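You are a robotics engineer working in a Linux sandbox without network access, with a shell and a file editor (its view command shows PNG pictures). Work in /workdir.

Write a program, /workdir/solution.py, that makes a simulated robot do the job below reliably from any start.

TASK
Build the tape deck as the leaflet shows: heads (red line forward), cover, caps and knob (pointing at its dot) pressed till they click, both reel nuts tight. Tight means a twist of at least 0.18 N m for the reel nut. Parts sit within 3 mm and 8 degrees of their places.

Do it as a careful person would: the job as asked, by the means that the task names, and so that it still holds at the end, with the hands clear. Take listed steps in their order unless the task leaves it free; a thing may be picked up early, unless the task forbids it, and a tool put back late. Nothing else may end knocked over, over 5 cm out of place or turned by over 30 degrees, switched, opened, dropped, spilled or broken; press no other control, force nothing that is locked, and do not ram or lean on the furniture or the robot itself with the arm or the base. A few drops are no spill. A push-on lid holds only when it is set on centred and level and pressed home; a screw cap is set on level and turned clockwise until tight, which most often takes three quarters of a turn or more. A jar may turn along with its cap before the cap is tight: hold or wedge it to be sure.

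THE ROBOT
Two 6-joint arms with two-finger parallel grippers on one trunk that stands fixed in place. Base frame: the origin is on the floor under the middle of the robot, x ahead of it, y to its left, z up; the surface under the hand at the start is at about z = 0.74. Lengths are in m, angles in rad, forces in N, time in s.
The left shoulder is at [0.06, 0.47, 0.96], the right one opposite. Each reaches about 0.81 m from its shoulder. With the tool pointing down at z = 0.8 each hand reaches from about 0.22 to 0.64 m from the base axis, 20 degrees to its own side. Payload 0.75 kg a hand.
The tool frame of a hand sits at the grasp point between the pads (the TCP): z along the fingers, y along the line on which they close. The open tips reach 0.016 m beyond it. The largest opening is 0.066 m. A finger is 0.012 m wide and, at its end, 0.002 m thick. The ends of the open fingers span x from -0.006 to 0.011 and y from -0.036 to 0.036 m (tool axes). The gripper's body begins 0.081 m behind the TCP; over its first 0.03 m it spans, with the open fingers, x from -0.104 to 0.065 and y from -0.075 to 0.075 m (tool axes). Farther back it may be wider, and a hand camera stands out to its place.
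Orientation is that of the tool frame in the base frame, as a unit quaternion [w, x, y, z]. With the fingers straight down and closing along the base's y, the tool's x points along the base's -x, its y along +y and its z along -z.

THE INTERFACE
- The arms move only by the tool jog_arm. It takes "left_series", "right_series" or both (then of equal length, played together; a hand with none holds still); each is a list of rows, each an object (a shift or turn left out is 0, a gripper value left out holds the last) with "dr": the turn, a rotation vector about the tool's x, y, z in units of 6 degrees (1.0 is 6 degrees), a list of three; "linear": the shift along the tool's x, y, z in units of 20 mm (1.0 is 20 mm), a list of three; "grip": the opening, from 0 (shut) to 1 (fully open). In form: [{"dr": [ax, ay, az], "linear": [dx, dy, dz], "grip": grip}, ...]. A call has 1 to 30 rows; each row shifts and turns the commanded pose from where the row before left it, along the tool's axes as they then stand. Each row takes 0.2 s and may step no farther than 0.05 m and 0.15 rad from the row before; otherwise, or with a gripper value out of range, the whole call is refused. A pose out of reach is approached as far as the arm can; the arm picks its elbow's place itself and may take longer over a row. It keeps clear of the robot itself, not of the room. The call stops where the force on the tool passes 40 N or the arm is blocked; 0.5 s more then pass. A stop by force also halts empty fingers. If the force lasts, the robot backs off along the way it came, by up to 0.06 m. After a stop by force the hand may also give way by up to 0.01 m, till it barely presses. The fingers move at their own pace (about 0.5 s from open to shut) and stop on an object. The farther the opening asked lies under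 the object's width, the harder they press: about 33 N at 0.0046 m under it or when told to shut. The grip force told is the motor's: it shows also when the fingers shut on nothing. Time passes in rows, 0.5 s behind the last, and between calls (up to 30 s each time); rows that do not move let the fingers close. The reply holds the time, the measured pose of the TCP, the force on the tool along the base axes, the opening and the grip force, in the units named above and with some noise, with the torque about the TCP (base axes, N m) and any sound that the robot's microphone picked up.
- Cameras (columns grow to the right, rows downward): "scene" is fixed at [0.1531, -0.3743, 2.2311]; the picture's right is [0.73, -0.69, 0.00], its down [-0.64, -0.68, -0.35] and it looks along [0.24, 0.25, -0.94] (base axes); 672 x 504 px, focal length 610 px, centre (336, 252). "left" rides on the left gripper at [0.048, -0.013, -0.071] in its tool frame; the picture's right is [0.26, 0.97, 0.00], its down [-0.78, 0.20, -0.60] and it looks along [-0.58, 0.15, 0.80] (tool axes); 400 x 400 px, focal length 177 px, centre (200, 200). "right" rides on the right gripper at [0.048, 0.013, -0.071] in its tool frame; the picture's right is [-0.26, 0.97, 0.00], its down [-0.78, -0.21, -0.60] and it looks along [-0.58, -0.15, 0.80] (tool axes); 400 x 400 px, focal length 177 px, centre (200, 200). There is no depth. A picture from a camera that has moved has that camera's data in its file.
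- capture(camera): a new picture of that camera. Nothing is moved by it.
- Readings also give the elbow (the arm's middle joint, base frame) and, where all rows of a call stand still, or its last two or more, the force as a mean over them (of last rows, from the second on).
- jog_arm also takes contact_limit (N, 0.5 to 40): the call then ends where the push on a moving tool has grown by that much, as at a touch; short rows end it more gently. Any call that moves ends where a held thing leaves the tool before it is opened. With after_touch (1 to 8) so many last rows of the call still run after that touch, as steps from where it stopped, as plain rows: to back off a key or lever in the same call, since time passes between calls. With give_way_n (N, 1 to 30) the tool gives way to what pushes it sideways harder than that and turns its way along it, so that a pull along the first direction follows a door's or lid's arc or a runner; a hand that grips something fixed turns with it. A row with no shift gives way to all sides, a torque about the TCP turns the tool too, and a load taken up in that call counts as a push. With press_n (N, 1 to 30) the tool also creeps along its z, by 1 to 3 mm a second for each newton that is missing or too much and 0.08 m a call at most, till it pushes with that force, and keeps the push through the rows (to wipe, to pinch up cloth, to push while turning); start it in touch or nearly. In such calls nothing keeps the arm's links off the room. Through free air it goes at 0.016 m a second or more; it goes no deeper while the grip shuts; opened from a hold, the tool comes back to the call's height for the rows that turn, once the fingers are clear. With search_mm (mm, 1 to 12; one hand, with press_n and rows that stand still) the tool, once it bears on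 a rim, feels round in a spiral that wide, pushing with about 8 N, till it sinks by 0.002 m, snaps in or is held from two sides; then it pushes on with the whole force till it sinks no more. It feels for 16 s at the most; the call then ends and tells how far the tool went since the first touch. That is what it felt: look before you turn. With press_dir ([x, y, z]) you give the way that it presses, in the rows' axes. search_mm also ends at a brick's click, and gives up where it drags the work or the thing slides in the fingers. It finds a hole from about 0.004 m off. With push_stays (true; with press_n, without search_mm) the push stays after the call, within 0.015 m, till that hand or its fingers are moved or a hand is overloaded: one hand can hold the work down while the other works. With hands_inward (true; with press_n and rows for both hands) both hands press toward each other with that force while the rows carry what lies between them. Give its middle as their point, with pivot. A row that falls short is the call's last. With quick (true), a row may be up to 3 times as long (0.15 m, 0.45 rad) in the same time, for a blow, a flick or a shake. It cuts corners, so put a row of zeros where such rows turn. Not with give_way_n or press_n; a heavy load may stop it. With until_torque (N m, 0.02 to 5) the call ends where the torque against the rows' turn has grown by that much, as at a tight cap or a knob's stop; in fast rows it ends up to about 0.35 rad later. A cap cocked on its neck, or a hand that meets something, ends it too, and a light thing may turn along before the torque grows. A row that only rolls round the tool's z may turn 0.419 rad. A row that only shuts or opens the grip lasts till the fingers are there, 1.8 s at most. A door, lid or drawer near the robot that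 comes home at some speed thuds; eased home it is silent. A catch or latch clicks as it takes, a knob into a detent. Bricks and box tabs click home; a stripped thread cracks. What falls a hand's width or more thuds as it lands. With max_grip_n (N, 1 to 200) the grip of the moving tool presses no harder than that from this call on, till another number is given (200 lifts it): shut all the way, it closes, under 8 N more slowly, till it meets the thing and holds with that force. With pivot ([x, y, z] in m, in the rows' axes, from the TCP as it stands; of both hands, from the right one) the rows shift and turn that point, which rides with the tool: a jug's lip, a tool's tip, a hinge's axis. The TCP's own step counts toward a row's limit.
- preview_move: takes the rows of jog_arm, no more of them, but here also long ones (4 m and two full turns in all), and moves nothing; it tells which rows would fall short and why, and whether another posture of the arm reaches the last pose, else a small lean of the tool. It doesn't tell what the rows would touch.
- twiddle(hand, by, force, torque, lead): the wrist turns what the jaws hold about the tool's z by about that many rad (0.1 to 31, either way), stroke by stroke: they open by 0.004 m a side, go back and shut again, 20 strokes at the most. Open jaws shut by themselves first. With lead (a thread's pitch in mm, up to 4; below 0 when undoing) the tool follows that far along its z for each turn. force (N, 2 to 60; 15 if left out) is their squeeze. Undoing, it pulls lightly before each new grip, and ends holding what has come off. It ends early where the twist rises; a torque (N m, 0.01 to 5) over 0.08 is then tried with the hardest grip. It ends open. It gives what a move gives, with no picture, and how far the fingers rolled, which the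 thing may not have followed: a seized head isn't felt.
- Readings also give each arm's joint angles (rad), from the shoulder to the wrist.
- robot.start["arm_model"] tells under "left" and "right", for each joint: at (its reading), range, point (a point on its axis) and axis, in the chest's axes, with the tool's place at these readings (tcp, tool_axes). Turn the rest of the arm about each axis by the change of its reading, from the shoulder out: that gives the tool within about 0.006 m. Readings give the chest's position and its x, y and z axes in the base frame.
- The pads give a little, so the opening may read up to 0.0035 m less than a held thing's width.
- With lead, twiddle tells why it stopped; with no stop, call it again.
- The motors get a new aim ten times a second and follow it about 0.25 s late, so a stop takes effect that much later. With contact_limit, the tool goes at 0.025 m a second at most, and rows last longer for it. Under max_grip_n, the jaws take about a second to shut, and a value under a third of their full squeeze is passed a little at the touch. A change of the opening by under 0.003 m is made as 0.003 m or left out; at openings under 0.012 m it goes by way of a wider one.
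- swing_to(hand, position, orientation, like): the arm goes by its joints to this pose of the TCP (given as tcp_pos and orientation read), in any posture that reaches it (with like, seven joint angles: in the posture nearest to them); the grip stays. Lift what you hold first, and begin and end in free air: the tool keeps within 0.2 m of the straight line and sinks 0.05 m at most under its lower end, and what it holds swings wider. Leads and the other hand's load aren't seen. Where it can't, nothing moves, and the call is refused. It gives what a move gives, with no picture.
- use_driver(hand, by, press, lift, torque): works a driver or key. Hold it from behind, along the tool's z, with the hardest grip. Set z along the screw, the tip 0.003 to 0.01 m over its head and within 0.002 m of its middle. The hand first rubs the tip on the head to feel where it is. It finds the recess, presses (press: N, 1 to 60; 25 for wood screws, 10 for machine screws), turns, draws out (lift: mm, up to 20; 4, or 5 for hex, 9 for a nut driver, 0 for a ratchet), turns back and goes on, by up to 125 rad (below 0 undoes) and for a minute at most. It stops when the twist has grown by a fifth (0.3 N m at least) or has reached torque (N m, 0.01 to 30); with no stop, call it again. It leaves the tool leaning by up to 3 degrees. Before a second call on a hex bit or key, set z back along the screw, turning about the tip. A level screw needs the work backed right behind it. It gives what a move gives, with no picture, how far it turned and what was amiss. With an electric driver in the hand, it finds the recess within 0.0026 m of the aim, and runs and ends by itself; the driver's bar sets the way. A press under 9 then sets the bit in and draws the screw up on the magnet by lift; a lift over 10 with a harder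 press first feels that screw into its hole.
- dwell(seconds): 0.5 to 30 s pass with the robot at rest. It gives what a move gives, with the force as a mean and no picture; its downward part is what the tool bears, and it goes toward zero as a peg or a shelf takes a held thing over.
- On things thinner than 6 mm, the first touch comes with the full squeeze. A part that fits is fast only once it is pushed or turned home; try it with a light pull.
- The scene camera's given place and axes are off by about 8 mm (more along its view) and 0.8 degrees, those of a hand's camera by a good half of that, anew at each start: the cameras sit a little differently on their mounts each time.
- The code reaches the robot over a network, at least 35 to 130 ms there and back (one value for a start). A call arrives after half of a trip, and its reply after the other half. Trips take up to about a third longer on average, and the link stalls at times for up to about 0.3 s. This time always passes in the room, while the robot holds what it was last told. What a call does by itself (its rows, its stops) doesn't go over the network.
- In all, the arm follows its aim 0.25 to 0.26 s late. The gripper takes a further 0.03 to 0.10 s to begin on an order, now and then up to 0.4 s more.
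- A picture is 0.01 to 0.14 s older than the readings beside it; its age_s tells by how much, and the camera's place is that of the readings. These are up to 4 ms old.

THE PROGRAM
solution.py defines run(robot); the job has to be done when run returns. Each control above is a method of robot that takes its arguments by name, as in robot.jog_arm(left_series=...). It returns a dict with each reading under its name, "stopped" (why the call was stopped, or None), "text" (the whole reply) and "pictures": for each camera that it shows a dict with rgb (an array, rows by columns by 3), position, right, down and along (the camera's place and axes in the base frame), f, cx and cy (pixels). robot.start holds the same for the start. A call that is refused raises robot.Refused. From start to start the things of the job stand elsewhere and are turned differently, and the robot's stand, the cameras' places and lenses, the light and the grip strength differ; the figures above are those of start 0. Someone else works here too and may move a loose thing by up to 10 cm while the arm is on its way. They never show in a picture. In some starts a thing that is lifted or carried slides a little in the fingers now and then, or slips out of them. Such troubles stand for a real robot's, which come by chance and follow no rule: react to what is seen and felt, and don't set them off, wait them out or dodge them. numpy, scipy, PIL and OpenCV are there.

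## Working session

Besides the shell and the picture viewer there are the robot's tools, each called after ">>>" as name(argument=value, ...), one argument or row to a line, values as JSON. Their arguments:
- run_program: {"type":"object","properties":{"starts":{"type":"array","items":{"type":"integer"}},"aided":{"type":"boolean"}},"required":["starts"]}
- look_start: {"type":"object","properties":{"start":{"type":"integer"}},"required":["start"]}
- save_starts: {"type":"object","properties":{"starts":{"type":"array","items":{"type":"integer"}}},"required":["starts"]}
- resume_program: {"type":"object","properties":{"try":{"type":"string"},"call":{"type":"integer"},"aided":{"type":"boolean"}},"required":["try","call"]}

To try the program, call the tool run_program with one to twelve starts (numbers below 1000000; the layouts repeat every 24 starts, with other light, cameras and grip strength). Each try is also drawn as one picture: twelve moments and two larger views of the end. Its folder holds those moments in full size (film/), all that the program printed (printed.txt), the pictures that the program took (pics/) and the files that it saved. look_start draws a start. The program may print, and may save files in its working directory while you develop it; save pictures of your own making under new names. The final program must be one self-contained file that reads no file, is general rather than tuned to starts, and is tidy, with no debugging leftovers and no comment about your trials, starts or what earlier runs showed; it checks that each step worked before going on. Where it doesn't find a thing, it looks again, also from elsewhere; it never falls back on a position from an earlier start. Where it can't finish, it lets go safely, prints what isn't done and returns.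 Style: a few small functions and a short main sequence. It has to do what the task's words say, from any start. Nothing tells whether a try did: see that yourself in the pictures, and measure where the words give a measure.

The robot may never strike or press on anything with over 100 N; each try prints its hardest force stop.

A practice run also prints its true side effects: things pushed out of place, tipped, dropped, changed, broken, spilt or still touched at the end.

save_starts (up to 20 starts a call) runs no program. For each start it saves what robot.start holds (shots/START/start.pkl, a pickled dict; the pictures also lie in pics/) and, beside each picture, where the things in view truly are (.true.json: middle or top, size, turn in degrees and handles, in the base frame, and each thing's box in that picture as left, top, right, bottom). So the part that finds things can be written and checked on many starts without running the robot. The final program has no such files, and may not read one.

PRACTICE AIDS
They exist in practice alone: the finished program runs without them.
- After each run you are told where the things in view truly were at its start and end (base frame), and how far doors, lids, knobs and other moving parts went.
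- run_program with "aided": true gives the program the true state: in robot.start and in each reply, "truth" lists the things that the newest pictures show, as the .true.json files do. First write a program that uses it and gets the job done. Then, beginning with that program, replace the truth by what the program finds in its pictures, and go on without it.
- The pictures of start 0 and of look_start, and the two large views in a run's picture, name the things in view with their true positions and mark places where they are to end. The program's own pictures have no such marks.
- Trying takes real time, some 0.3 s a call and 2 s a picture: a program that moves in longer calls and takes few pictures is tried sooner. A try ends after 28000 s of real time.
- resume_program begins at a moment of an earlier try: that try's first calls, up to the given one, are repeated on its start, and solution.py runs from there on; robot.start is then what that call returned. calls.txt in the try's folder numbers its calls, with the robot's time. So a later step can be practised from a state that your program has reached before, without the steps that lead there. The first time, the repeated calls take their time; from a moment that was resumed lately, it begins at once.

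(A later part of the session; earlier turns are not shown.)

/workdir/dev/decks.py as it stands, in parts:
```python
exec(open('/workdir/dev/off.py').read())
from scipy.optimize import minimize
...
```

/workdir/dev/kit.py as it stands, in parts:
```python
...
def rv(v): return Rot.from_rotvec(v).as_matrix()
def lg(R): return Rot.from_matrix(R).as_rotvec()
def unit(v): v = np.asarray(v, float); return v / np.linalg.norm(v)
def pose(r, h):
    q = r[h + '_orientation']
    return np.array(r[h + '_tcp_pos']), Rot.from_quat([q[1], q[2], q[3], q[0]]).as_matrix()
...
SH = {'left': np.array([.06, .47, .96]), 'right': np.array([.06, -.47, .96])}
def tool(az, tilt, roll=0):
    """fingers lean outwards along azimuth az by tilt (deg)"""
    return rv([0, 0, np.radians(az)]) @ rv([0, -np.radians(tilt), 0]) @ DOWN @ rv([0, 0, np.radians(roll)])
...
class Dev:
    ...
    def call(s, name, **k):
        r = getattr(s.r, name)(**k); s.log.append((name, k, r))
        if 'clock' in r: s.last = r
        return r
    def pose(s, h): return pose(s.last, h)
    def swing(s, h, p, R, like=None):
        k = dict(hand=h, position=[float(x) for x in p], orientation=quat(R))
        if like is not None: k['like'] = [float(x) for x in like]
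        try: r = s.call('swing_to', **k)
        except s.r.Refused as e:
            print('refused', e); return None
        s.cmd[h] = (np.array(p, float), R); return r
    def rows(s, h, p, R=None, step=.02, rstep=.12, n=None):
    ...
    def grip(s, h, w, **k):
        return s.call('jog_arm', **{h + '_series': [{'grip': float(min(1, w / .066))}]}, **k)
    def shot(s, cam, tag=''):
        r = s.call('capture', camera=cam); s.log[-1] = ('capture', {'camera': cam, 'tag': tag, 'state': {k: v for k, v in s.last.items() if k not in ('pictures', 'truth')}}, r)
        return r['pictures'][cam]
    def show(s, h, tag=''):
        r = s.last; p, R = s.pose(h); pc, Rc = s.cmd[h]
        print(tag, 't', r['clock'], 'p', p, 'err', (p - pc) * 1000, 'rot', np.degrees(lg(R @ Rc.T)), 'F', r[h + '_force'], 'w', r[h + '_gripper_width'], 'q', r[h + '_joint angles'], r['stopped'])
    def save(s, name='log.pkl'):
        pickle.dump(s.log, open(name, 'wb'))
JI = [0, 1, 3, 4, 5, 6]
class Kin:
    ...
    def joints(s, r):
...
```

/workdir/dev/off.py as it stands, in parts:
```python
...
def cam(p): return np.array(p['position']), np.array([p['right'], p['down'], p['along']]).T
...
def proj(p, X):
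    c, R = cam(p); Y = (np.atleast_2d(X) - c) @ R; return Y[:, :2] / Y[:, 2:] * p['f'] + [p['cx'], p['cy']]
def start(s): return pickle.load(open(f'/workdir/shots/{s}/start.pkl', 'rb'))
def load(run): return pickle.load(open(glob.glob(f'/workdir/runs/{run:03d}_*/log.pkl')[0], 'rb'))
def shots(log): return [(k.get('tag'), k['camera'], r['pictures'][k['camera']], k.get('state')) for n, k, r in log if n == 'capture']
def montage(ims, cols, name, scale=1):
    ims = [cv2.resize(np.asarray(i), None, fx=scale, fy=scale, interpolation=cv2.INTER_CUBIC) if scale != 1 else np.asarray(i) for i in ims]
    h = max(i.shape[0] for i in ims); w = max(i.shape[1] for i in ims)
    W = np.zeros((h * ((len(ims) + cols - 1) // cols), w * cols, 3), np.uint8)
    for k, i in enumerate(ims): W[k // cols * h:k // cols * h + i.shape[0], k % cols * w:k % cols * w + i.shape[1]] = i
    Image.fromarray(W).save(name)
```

View /tmp/a.png

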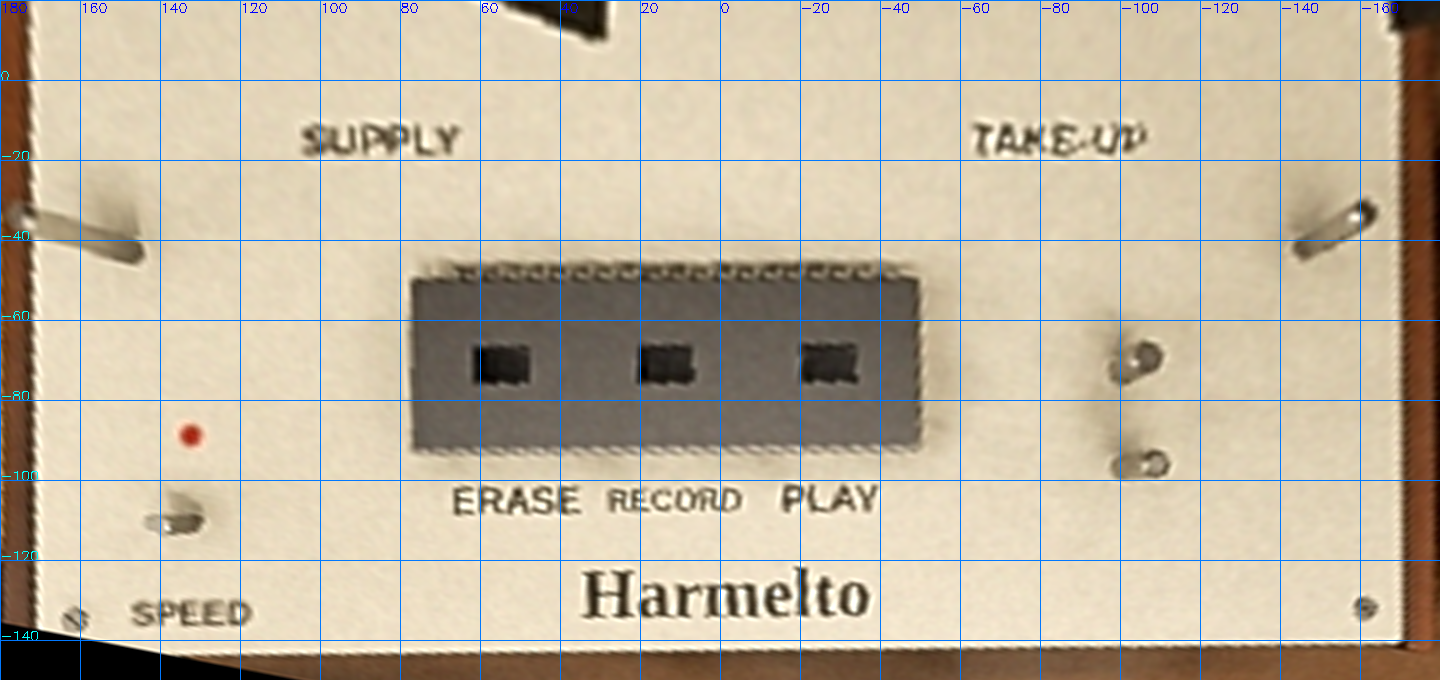

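```bash
cd /workdir && cat >> dev/kit.py <<'EOF'
LO = np.array([-3.054, -1.815, .035, -3.054, -1.833, -3.054]); HI = np.array([3.054, 1.222, 3.107, 3.054, 2.199, 3.054])
def aik(h, p, R):
    w = np.asarray(p) - .2 * R[:, 2] - SH[h]; q1 = np.arctan2(w[1], w[0]); r = np.hypot(w[0], w[1]); D = np.linalg.norm(w)
    a, b, off = np.hypot(.0595, .3), .3, np.arctan2(.0595, .3)
    c = (D * D - a * a - b * b) / (2 * a * b)
    if abs(c) > 1: return []
    e = np.arccos(c); q2 = np.arctan2(r, w[2]) - np.arctan2(b * np.sin(e), a + b * np.cos(e)) - off; q3 = e + off
    M = (rv([0, 0, q1]) @ rv([0, q2 + q3, 0])).T @ R; out = []
    for s in (1, -1):
        q = np.array([q1, q2, q3, np.arctan2(s * M[1, 2], s * M[0, 2]), s * np.arccos(np.clip(M[2, 2], -1, 1)), np.arctan2(s * M[2, 1], -s * M[2, 0])])
        if h == 'left': q *= [-1, 1, 1, -1, 1, -1]
        if (q > LO).all() and (q < HI).all(): out.append(q)
    return out
EOF
cat dev/kit.py > solution.py && cat >> solution.py <<'EOF'
def run(robot):
    d = Dev(robot)
    try:
        d.swing('right', [.3, -.5, 1.05], tool(0, 0))
        h = 'left'; sc = robot.start['pictures']['scene']
        P = np.array([.56, .3, 1.02]); z = np.array([1., 0, 0])
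        for i in range(3): a = unit(P - z * .07 - sc['position']); z = unit(z - a * (a @ z))
        for tag, R in [('side', np.array([np.cross(a, z), a, z]).T), ('front', np.array([-a, np.cross(z, -a), z]).T), ('back', np.array([a, np.cross(z, a), z]).T)]:
            print(aik(h, P, R))
            for w in (.066, .012):
                if d.swing(h, P, R):
                    d.grip(h, w); d.call('dwell', seconds=.5); d.shot('scene', tag + str(w))
    finally:
        d.save()
EOF
cat > dev/gripview.py <<'EOF'
exec(open('dev/off.py').read())
import sys
S=shots(load(int(sys.argv[1]))); ims=[]
for tag,c,pic,st in S:
    if tag in('side0.012','back0.066'): continue
    p,R=pose(st,'left'); ax=0 if tag.startswith('side') else 1
    v,z=np.meshgrid(np.arange(-.12,.12,.00033),np.arange(.04,-.24,-.00033),indexing='ij')
    X=p+z[...,None]*R[:,2]+v[...,None]*R[:,ax]
    uv=proj(pic,X.reshape(-1,3)).reshape(*v.shape,2).astype(np.float32)-.5
    im=cv2.remap(pic['rgb'],uv,None,cv2.INTER_CUBIC); im=(255*(im/255.)**.55).astype(np.uint8)
    for k in range(-120,121,20): y=int((k+120)/.33); cv2.putText(im,str(k),(0,y),0,.45,(255,255,0)); im[min(y,len(im)-1),::4]=(0,200,255)
    for k in range(40,-240,-20): x=int((40-k)/.33); cv2.putText(im,str(k),(x,12),0,.45,(255,255,0)); im[::4,x]=(0,200,255)
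    cv2.putText(im,tag,(50,50),0,1,(255,0,0)); ims.append(im)
montage(ims,2,'/tmp/a.png')
EOF
```

```text
(no output)
```

>>> run_program(
  starts=[3],
)

```text
start 3: the program ran to its end; ended at 2 s after 7 calls; force stops 0; side effects: none; picture: runs/009_start3/film.png
truly, at the start (base frame, m): reel table middle [0.673, 0.21, 0.748], turned 75.0 degrees; full reel middle [0.515, 0.185, 0.782], turned -115.0 degrees; reel table middle [0.617, -0.497, 0.748], turned 166.0 degrees; empty reel middle [0.501, -0.393, 0.782], turned -50.0 degrees; roller spacer middle [0.249, -0.044, 0.745], turned 59.0 degrees; guide roller middle [0.598, -0.195, 0.747], turned -178.0 degrees; roller spacer middle [0.577, 0.33, 0.745], turned 148.0 degrees; guide roller middle [0.265, -0.489, 0.747], turned -5.0 degrees; roller spacer middle [0.267, 0.21, 0.745], turned -16.0 degrees; pinch roller middle [0.411, -0.324, 0.759], turned -116.0 degrees; reel nut middle [0.233, -0.438, 0.749], turned -175.0 degrees; roller cap middle [0.246, -0.295, 0.746], turned 178.0 degrees; roller cap middle [0.306, -0.368, 0.758], turned -115.0 degrees; roller cap middle [0.234, -0.373, 0.746], turned 1.0 degrees; erase head middle [0.439, 0.191, 0.75], turned 33.0 degrees; record head middle [0.378, 0.266, 0.758], turned -88.0 degrees
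truly, at the end (base frame, m): reel table middle [0.673, 0.21, 0.748], turned 75.0 degrees; full reel middle [0.515, 0.185, 0.782], turned -115.0 degrees; reel table middle [0.617, -0.497, 0.748], turned 166.0 degrees; empty reel middle [0.501, -0.393, 0.782], turned -50.0 degrees; roller spacer middle [0.249, -0.044, 0.745], turned 59.0 degrees; guide roller middle [0.598, -0.195, 0.747], turned -178.0 degrees; roller spacer middle [0.577, 0.33, 0.745], turned 148.0 degrees; guide roller middle [0.265, -0.489, 0.747], turned -5.0 degrees; roller spacer middle [0.267, 0.21, 0.745], turned -16.0 degrees; pinch roller middle [0.411, -0.324, 0.759], turned -116.0 degrees; reel nut middle [0.233, -0.438, 0.749], turned -175.0 degrees; reel nut middle [0.345, -0.559, 0.749], turned -151.0 degrees; roller cap middle [0.246, -0.295, 0.746], turned 178.0 degrees; roller cap middle [0.306, -0.368, 0.758], turned -115.0 degrees; roller cap middle [0.234, -0.373, 0.746], turned 1.0 degrees; erase head middle [0.439, 0.191, 0.75], turned 33.0 degrees
[array([ 0.6077,  0.4302,  1.9947, -2.2758,  1.28  , -1.2198]), array([ 0.6077,  0.4302,  1.9947,  0.8658, -1.28  ,  1.9218])]
refused it found no way there; nothing moved
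refused it found no way there; nothing moved
[array([ 0.6077,  0.4302,  1.9947, -2.2758,  1.28  ,  0.351 ]), array([ 0.6077,  0.4302,  1.9947,  0.8658, -1.28  , -2.7906])]
refused it found no way there; nothing moved
refused it found no way there; nothing moved
[array([ 0.6077,  0.4302,  1.9947, -2.2758,  1.28  , -2.7906]), array([ 0.6077,  0.4302,  1.9947,  0.8658, -1.28  ,  0.351 ])]
refused it found no way there; nothing moved
refused it found no way there; nothing moved
```

```bash
cd /workdir && python3 dev/gripview.py 9
```

```text
Traceback (most recent call last):
  File "/workdir/dev/gripview.py", line 14, in <module>
    montage(ims,2,'/tmp/a.png')
    ~~~~~~~^^^^^^^^^^^^^^^^^^^^
  File "<string>", line 14, in montage
ValueError: max() iterable argument is empty
```

View /tmp/a.png

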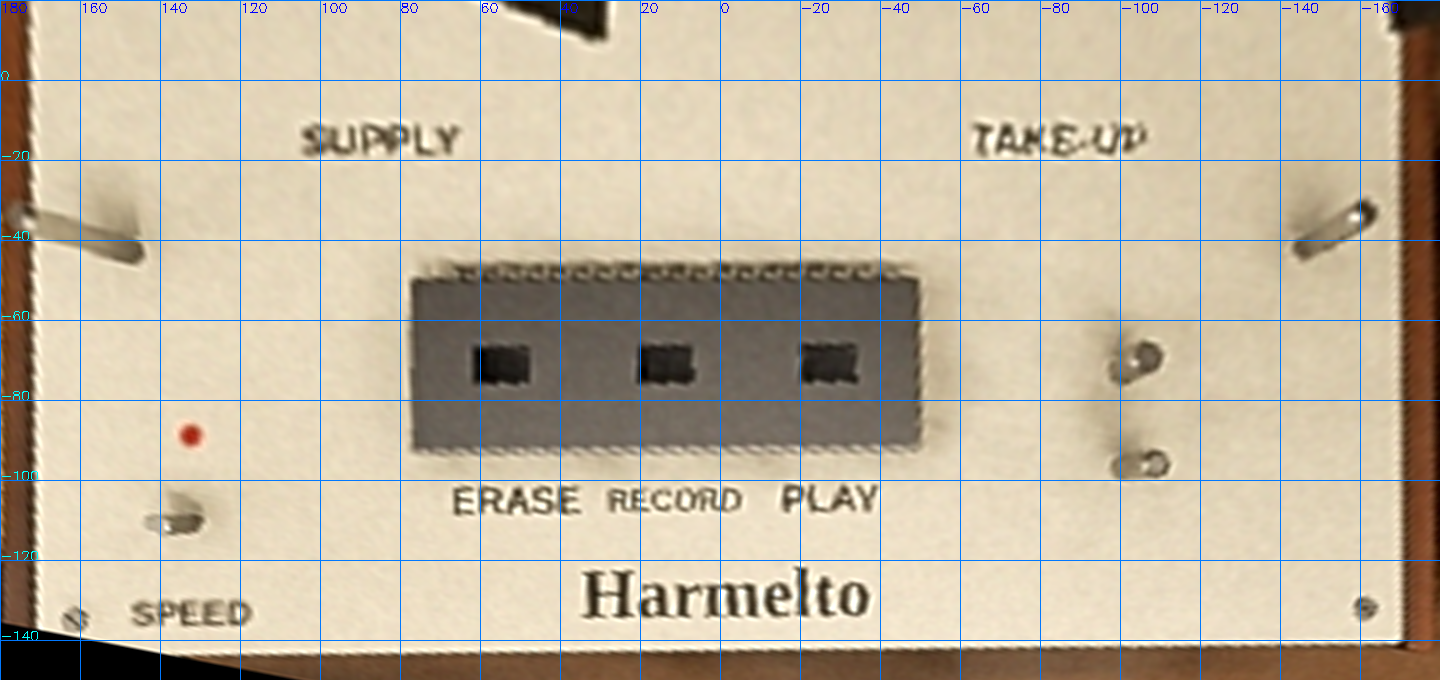

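```bash
cd /workdir && cat >> dev/kit.py <<'EOF'
def afk(h, q):
    q = np.array(q, float) * ([-1, 1, 1, -1, 1, -1] if h == 'left' else 1)
    A = rv([0, 0, q[0]]) @ rv([0, q[1], 0]); B = A @ rv([0, q[2], 0]); R = B @ rv([0, 0, q[3]]) @ rv([0, q[4], 0]) @ rv([0, 0, q[5]])
    return SH[h] + A @ [.0595, 0, .3] + B @ [0, 0, .3] + .2 * R[:, 2], R
def jmove(d, h, q1, rate=.09):
    q0 = np.array(d.last[h + '_joint angles'])[JI]; n = int(np.ceil(np.abs(q1 - q0).sum() / rate / 1.5)) + 2; rows = []
    for i in range(1, n + 1): rows += d.rows(h, *afk(h, q0 + (q1 - q0) * i / n), step=.045, rstep=.14)
    for i in range(0, len(rows), 30): r = d.call('jog_arm', **{h + '_series': rows[i:i + 30]})
    return r
EOF
cat dev/kit.py > solution.py && cat >> solution.py <<'EOF'
def run(robot):
    d = Dev(robot)
    try:
        d.swing('right', [.3, -.5, 1.05], tool(0, 0))
        h = 'left'; sc = robot.start['pictures']['scene']
        P = np.array([.56, .3, 1.02]); z = np.array([1., 0, 0])
        for i in range(3): a = unit(P - z * .07 - sc['position']); z = unit(z - a * (a @ z))
        for tag, R in [('side', np.array([np.cross(a, z), a, z]).T), ('front', np.array([-a, np.cross(z, -a), z]).T), ('back', np.array([a, np.cross(z, a), z]).T)]:
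            q = aik(h, P, R)[0]; jmove(d, h, q); d.show(h, str(q))
            for w in (.066, .012):
                d.grip(h, w); d.call('dwell', seconds=.5); d.shot('scene', tag + str(w))
    finally:
        d.save()
EOF
```

```text
(no output)
```

>>> run_program(
  starts=[3],
)

```text
start 3: the program ran to its end; ended at 35 s after 23 calls; force stops 0; side effects: none; picture: runs/010_start3/film.png
truly, at the start (base frame, m): reel table middle [0.673, 0.21, 0.748], turned 75.0 degrees; full reel middle [0.515, 0.185, 0.782], turned -115.0 degrees; reel table middle [0.617, -0.497, 0.748], turned 166.0 degrees; empty reel middle [0.501, -0.393, 0.782], turned -50.0 degrees; roller spacer middle [0.249, -0.044, 0.745], turned 59.0 degrees; guide roller middle [0.598, -0.195, 0.747], turned -178.0 degrees; roller spacer middle [0.577, 0.33, 0.745], turned 148.0 degrees; guide roller middle [0.265, -0.489, 0.747], turned -5.0 degrees; roller spacer middle [0.267, 0.21, 0.745], turned -16.0 degrees; pinch roller middle [0.411, -0.324, 0.759], turned -116.0 degrees; reel nut middle [0.233, -0.438, 0.749], turned -175.0 degrees; roller cap middle [0.246, -0.295, 0.746], turned 178.0 degrees; roller cap middle [0.306, -0.368, 0.758], turned -115.0 degrees; roller cap middle [0.234, -0.373, 0.746], turned 1.0 degrees; erase head middle [0.439, 0.191, 0.75], turned 33.0 degrees; record head middle [0.378, 0.266, 0.758], turned -88.0 degrees
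truly, at the end (base frame, m): reel table middle [0.673, 0.21, 0.748], turned 75.0 degrees; full reel middle [0.515, 0.185, 0.782], turned -115.0 degrees; reel table middle [0.617, -0.497, 0.748], turned 166.0 degrees; empty reel middle [0.501, -0.393, 0.782], turned -50.0 degrees; roller spacer middle [0.249, -0.044, 0.745], turned 59.0 degrees; guide roller middle [0.598, -0.195, 0.747], turned -178.0 degrees; roller spacer middle [0.577, 0.33, 0.745], turned 148.0 degrees; guide roller middle [0.265, -0.489, 0.747], turned -5.0 degrees; roller spacer middle [0.267, 0.21, 0.745], turned -16.0 degrees; pinch roller middle [0.411, -0.324, 0.759], turned -116.0 degrees; reel nut middle [0.233, -0.438, 0.749], turned -175.0 degrees; reel nut middle [0.345, -0.559, 0.749], turned -151.0 degrees; roller cap middle [0.246, -0.295, 0.746], turned 178.0 degrees; roller cap middle [0.306, -0.368, 0.758], turned -115.0 degrees; roller cap middle [0.234, -0.373, 0.746], turned 1.0 degrees; erase head middle [0.439, 0.191, 0.75], turned 33.0 degrees
[ 0.6077  0.4302  1.9947 -2.2758  1.28   -1.2198] t 13.0 p [0.5607 0.2971 1.0235] err [ 0.7 -2.9  3.5] rot [-1.5574 -0.1058 -0.1085] F [-0.3, -0.5, 0.6] w 0.066 q [0.614, 0.426, 0.0, 1.981, -2.262, 1.272, -1.213] None
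[ 0.6077  0.4302  1.9947 -2.2758  1.28    0.351 ] t 20.6 p [0.5606 0.2979 1.0205] err [ 0.6 -2.1  0.5] rot [-0.46    0.5677  0.0032] F [0.6, -0.2, 0.5] w 0.0118 q [0.613, 0.428, 0.0, 1.986, -2.262, 1.267, 0.342] None
[ 0.6077  0.4302  1.9947 -2.2758  1.28   -2.7906] t 30.9 p [0.5609 0.2979 1.0196] err [ 0.9 -2.1 -0.4] rot [-1.3898  0.2839 -0.277 ] F [-0.1, -0.4, -0.6] w 0.0118 q [0.611, 0.429, 0.0, 1.986, -2.265, 1.265, -2.779] None
```

```bash
cd /workdir && python3 dev/gripview.py 10
```

```text
(no output)
```

View /tmp/a.png

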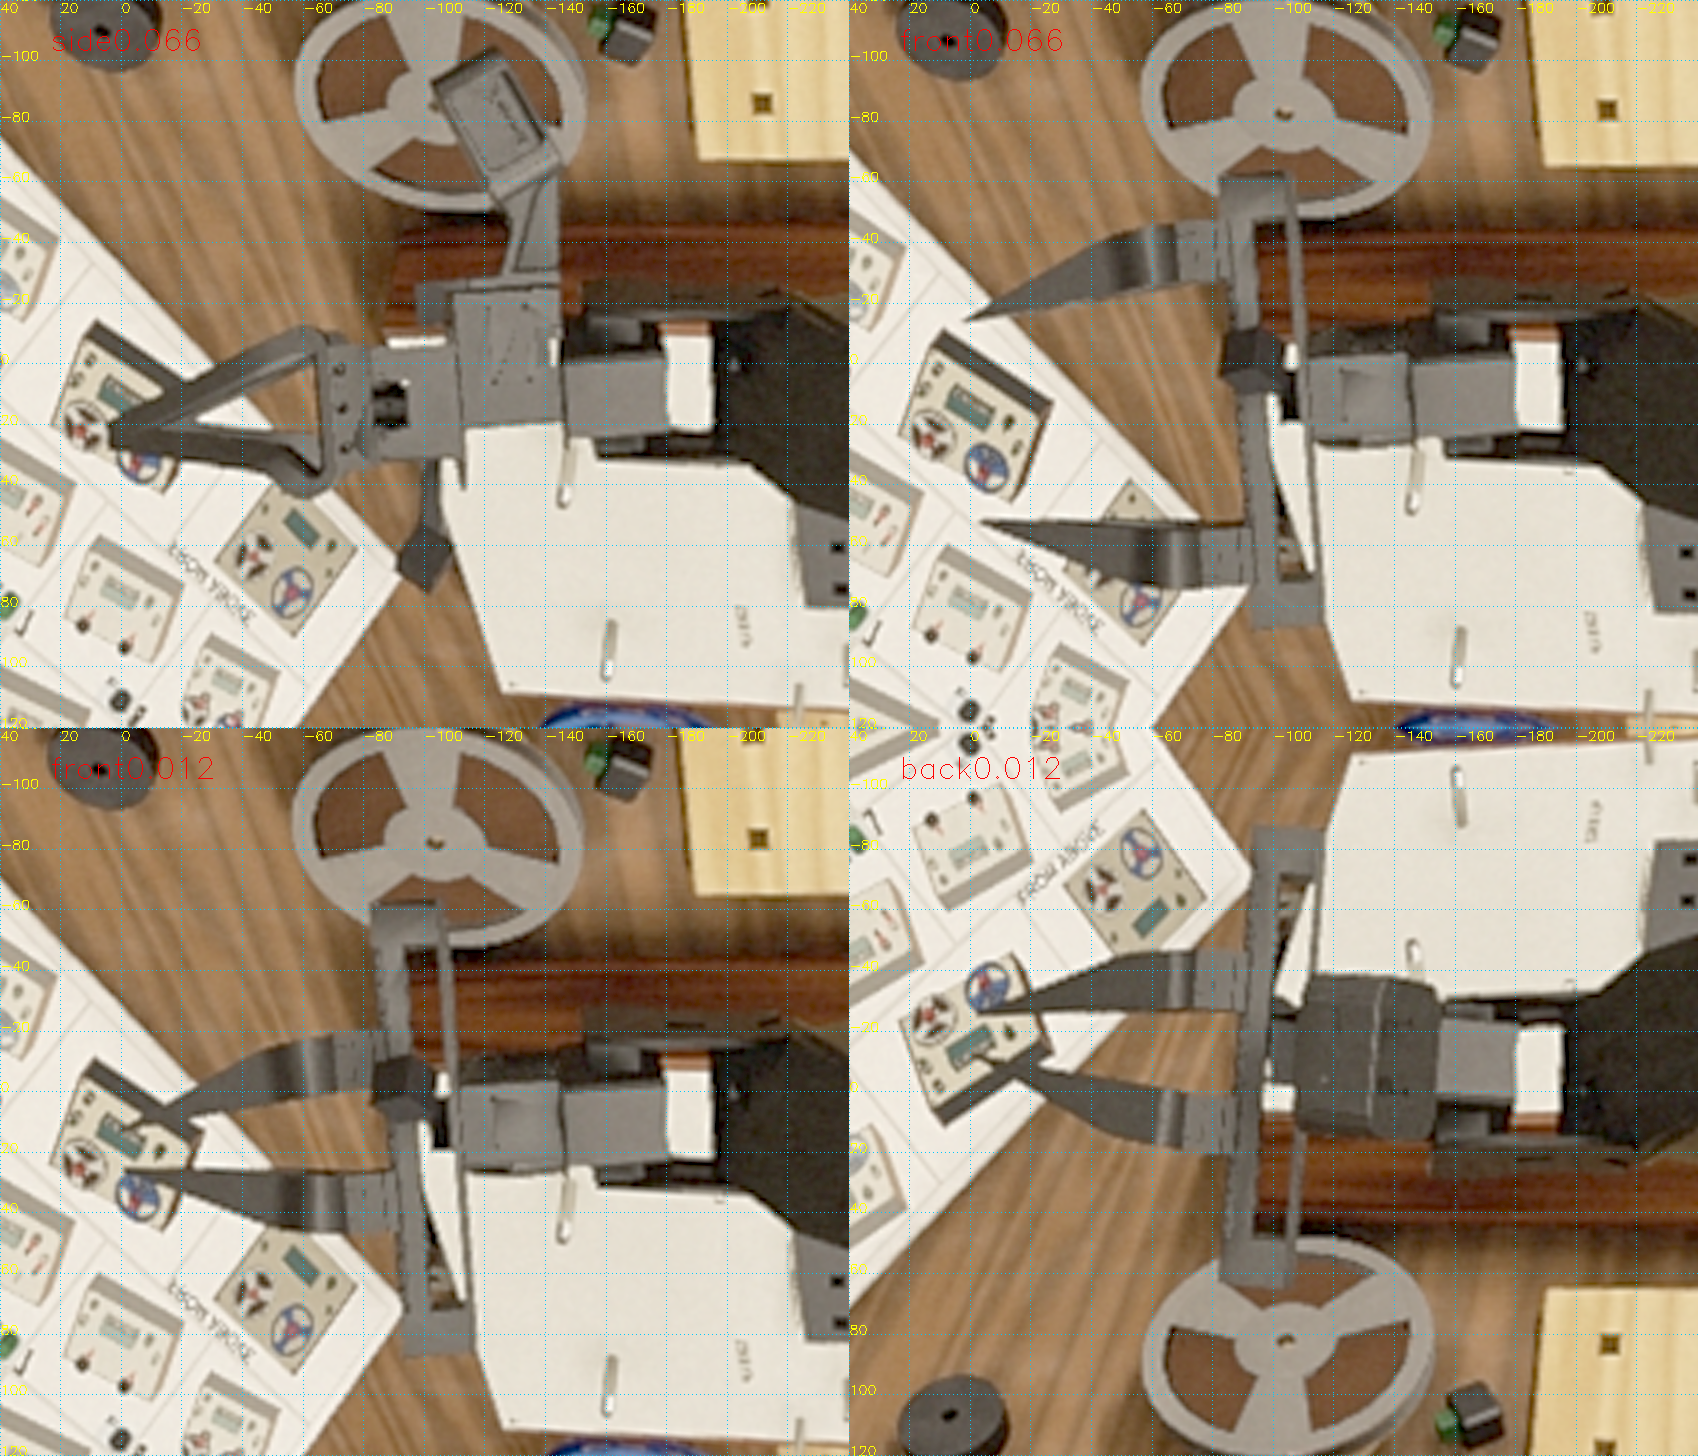

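```bash
cd /workdir
cat > dev/vis0.py <<'EOF'
exec(open('/workdir/dev/off.py').read())
from scipy.optimize import least_squares
MM=1e-3
def T(R=np.eye(3),p=(0,0,0)):
    M=np.eye(4); M[:3,:3]=R; M[:3,3]=p; return M
inv=np.linalg.inv
def ap(M,X): return np.asarray(X)@M[:3,:3].T+M[:3,3]
def tw(x): return T(rv(x[3:]),x[:3])
def untw(M): return np.r_[M[:3,3],lg(M[:3,:3])]
def mount(h):
    s=1 if h=='right' else -1
    R=Rot.from_matrix(np.array([[-.2553*s,.9669,0],[-.7760,-.2049*s,-.5966],[-.5768,-.1523*s,.8026]]).T).as_matrix()
    return T(R,[.048,.0127*s,-.0715])
class View:
    def __init__(s,pic,h,w):
        s.img=pic['rgb'].astype(np.float32); s.f=pic['f']; s.h=h; s.w=w; c,R=cam(pic); s.read=T(Rot.from_matrix(R).as_matrix(),c)
        s.gray=s.img.mean(2)
        m=np.zeros((400,400),np.uint8)
        for sg in(1,-1):
            P=[(x*sx,sg*(w/2/MM+t),z) for x,tt,z in [(5,4,18),(20,21,-28),(31,25,-45),(31,25,-55)] for sx in(1,-1) for t in(-1.5,tt)]
            uv=s.px(ap(inv(mount(h)),np.array(P)*MM)); cv2.fillConvexPoly(m,cv2.convexHull(np.int32(np.clip(uv,-2000,2000))),1)
        s.free=1-cv2.dilate(m,np.ones((13,13),np.uint8)).astype(np.float32)
    def px(s,Y): return Y[...,:2]/np.maximum(Y[...,2:],.005)*s.f+199.5
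    def at(s,im,uv): 
        sh=uv.shape[:-1]; o=cv2.remap(im,uv.reshape(-1,sh[-1],2).astype(np.float32),None,cv2.INTER_LINEAR,borderValue=0); return o.reshape(*sh,*im.shape[2:])
G=dict(hx=.140,hy=.1685)
WORDS={'SUPPLY':(-15,84,6,23),'TAKE':(-15,-84,6,24),'ERASE':(-104.5,50.5,6,18.5),'RECORD':(-104.5,11.5,6,19),'PLAY':(-104.5,-27,6,15),'Harm':(-127.5,-1,9,39),'SPEED':(-132,131,5.5,17.5),'dot':(-88.5,131,5,5)}
def plate_pts(G):
    X=[];N=[];I=[]
    for i,(n,t,a,b) in enumerate([((1,0),(0,1),G['hx'],G['hy']),((-1,0),(0,1),G['hx'],G['hy']),((0,1),(1,0),G['hy'],G['hx']),((0,-1),(1,0),G['hy'],G['hx'])]):
        for u in np.linspace(-.97,.97,60): X.append([*(np.array(n)*a+np.array(t)*u*b),0]); N.append([*n,0]); I.append(i)
    return np.array(X),np.array(N,float),np.array(I)
def edges(v,M,X,N,rng):
    Y=ap(M,X); uv=v.px(Y); t=v.px(ap(M,X+np.cross(N,[0,0,1])*MM))-uv; t/=np.linalg.norm(t,axis=1)[:,None]+1e-9; n=np.c_[t[:,1],-t[:,0]]
    n*=np.sign(((v.px(ap(M,X+N*MM))-uv)*n).sum(1))[:,None]
    s=np.arange(-rng-2,rng+2.01,.5); U=uv[:,None]+s[None,:,None]*n[:,None]
    b=v.img.min(2); p=np.mean([v.at(b,U+k*t[:,None]) for k in(-2,-1,0,1,2)],0); fr=v.at(v.free,U)
    g=(p[:,:-4]-p[:,4:]); g=g*(p[:,:-4]>1.5*p[:,4:])*(fr[:,:-4]>.99)*(fr[:,4:]>.99); s=s[2:-2]
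    k=np.clip((g*np.exp(-.5*(s/rng)**2)).argmax(1),2,len(s)-3); i=np.arange(len(k))
    w=np.stack([g[i,k+d] for d in range(-2,3)],1); w=np.maximum(w-.5*w.max(1,keepdims=True),0)
    off=s[k]+.5*(w@np.arange(-2,3))/(w.sum(1)+1e-9)
    ok=(g[i,k]>25)&(Y[:,2]>.02)&(g[i,k-2]>0)&(g[i,k+2]>0)
    return ok,uv+off[:,None]*n,n
def word(v,M,x,y,a,b):
    gx,gy=np.meshgrid(np.arange(-a,a+.01,.25)+x,np.arange(-b,b+.01,.25)+y,indexing='ij'); X=np.stack([gx,gy,0*gx],-1)*MM
    Y=ap(M,X); uv=v.px(Y)
    if Y[...,2].min()<.02 or v.at(v.free,uv).min()<.99: return None
    p=v.at(v.img[...,1],uv); bg=cv2.morphologyEx(cv2.GaussianBlur(p,(0,0),2),cv2.MORPH_CLOSE,np.ones((33,33)),borderType=cv2.BORDER_REPLICATE)
    d=np.maximum(1-p/bg-.1,0); m=d.sum()
    c=np.array([(d*gx).sum(),(d*gy).sum(),0])/m
    rim=max(d[0].mean(),d[-1].mean(),d[:,0].mean(),d[:,-1].mean())
    return v.px(ap(M,c*MM)),c[:2],m/16,rim
def fit(v,M,G,W,rngs=(30,15,8,4,3),prior=(.02,.05)):
    M0=M; X,N,I=plate_pts(G)
    for r in rngs:
        ok,uv,n=edges(v,M,X,N,r); ws={}
        if r<=4:
            for k,b in WORDS.items():
                o=word(v,M,*b)
                if o is not None and o[3]<.03 and o[2]>2: ws[k]=o
        P=np.array([[*W.get(k,WORDS[k][:2]),0] for k in ws]).reshape(-1,3)*MM; Q=np.array([o[0] for o in ws.values()]).reshape(-1,2)
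        def res(x):
            Mx=tw(x)@M0; return np.r_[((v.px(ap(Mx,X[ok]))-uv[ok])*n[ok]).sum(1),((v.px(ap(Mx,P))-Q)*(2 if W else .3)).ravel(),x[:3]/prior[0],x[3:]/prior[1]]
        s=least_squares(res,untw(M@inv(M0)),loss='cauchy',f_scale=max(r/8,.4),x_scale=.01); M=tw(s.x)@M0
    return M,dict(ok=ok,uv=uv,n=n,ws=ws,res=s.fun,J=s.jac)
def draw(v,M,o=None,X=None,k=1.25):
    im=cv2.resize(v.img*(.6+.4*v.free[...,None])+25*(1-v.free[...,None]),None,fx=k,fy=k,interpolation=cv2.INTER_CUBIC).clip(0,255).astype(np.uint8)
    Y=ap(M,plate_pts(G)[0] if X is None else X)
    for u in v.px(Y[Y[:,2]>.01]): cv2.circle(im,np.int32((u+.5)*k*16-8),12,(255,0,255),-1,cv2.LINE_AA,4)
    if o:
        for w in o['ws'].values(): cv2.circle(im,np.int32((w[0]+.5)*k),3,(0,255,0),1)
    return im
EOF
cat > dev/ba1.py <<'EOF'
exec(open('/workdir/dev/vis0.py').read())
L=load(7); S=[s for s in shots(L) if s[0][0] in 'RLw']
D=T(rv([0,0,0]),[.425,-.12,.8]); out=[]; ims=[]
dq={'right':np.zeros(6),'left':np.zeros(6)}; obs={'right':[],'left':[]}
def model(h,q,d): p,R=afk(h,q+d[:6]); return tw(np.r_[d[6:9],0,0,0])@T(R,p)@mount(h)
par={h:np.zeros(9) for h in SH}
for tag,h,pic,st in S:
    v=View(pic,h,st[h+'_gripper_width']); q=Kin(L[0][2],h).joints(st)
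    M=inv(model(h,q,par[h]))@D
    if tag=='R0': c,R=cam(pic); M=inv(T(rv([.1084,.0371,-.0489])@R,c+[.0081,-.0356,.0067]))@D
    M,o=fit(v,M,G,{},rngs=(60,40,30,15,8,4,3) if tag=='L0' else (20,15,8,4,3))
    obs[h].append((q,D@inv(M)))
    def res(d): return np.r_[np.concatenate([untw(inv(model(h,q,d))@C)/[.003,.003,.003,.01,.01,.01] for q,C in obs[h]]),d[:6]/.05,d[6:]/.01]
    par[h]=least_squares(res,par[h],loss='soft_l1').x
    print(tag,o['ok'].sum(),'%.2f'%np.median(np.abs(o['res'])),list(o['ws']),par[h]); ims.append(draw(v,M,o,k=.8)); out.append((tag,h,q,M))
pickle.dump(out,open('dev/ba1.pkl','wb')); montage(ims[:30],6,'/tmp/a.png')
EOF
python3 dev/ba1.py
```

```text
R0 97 0.99 ['SUPPLY', 'TAKE', 'PLAY', 'dot'] [-0.042  -0.0253  0.0104  0.1068 -0.0285 -0.0079  0.     -0.0238 -0.005 ]
R1 49 0.15 ['PLAY'] [-0.042  -0.0253  0.0104  0.1068 -0.0285 -0.0079  0.     -0.0238 -0.005 ]
R2 33 0.54 [] [-0.042  -0.0253  0.0104  0.1068 -0.0285 -0.0079  0.     -0.0238 -0.005 ]
R3 37 1.51 [] [-0.042  -0.0253  0.0104  0.1068 -0.0285 -0.0079  0.     -0.0238 -0.005 ]
R4 11 2.84 [] [-0.042  -0.0253  0.0104  0.1068 -0.0285 -0.0079  0.     -0.0238 -0.005 ]
R5 6 0.18 ['SPEED'] [-0.042  -0.0253  0.0104  0.1068 -0.0285 -0.0079  0.     -0.0238 -0.005 ]
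R6 46 0.47 [] [-0.042  -0.0253  0.0104  0.1068 -0.0285 -0.0079  0.     -0.0238 -0.005 ]
R7 23 0.89 [] [-0.042  -0.0253  0.0104  0.1068 -0.0285 -0.0079  0.     -0.0238 -0.005 ]
R8 19 0.47 [] [-0.042  -0.0253  0.0104  0.1068 -0.0285 -0.0079  0.     -0.0238 -0.005 ]
R9 24 1.18 [] [-0.042  -0.0253  0.0104  0.1068 -0.0285 -0.0079  0.     -0.0238 -0.005 ]
R10 3 0.00 [] [-0.042  -0.0253  0.0104  0.1068 -0.0285 -0.0079  0.     -0.0238 -0.005 ]
R11 1 0.00 [] [-0.042  -0.0253  0.0104  0.1068 -0.0285 -0.0079  0.     -0.0238 -0.005 ]
R12 0 0.00 [] [-0.042  -0.0253  0.0104  0.1068 -0.0285 -0.0079  0.     -0.0238 -0.005 ]
R13 0 0.00 [] [-0.042  -0.0253  0.0104  0.1068 -0.0285 -0.0079  0.     -0.0238 -0.005 ]
R14 7 2.47 [] [-0.042  -0.0253  0.0104  0.1068 -0.0285 -0.0079  0.     -0.0238 -0.005 ]
R15 6 1.06 [] [-0.042  -0.0253  0.0104  0.1068 -0.0285 -0.0079  0.     -0.0238 -0.005 ]
R16 11 0.09 [] [-0.042  -0.0253  0.0104  0.1068 -0.0285 -0.0079  0.     -0.0238 -0.005 ]
R17 1 0.00 [] [-0.042  -0.0253  0.0104  0.1068 -0.0285 -0.0079  0.     -0.0238 -0.005 ]
R18 0 0.00 [] [-0.042  -0.0253  0.0104  0.1068 -0.0285 -0.0079  0.     -0.0238 -0.005 ]
L0 1 0.00 [] [0. 0. 0. 0. 0. 0. 0. 0. 0.]
L1 2 0.00 [] [0. 0. 0. 0. 0. 0. 0. 0. 0.]
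L2 0 0.00 [] [0. 0. 0. 0. 0. 0. 0. 0. 0.]
L3 0 0.00 [] [0. 0. 0. 0. 0. 0. 0. 0. 0.]
L4 37 1.52 [] [0. 0. 0. 0. 0. 0. 0. 0. 0.]
L5 12 3.06 [] [0. 0. 0. 0. 0. 0. 0. 0. 0.]
w0.05 10 0.35 [] [0. 0. 0. 0. 0. 0. 0. 0. 0.]
w0.03 13 0.72 [] [0. 0. 0. 0. 0. 0. 0. 0. 0.]
w0.016 14 0.75 [] [0. 0. 0. 0. 0. 0. 0. 0. 0.]
w0 13 1.00 [] [0. 0. 0. 0. 0. 0. 0. 0. 0.]<string>:50: RuntimeWarning: invalid value encountered in divide
```

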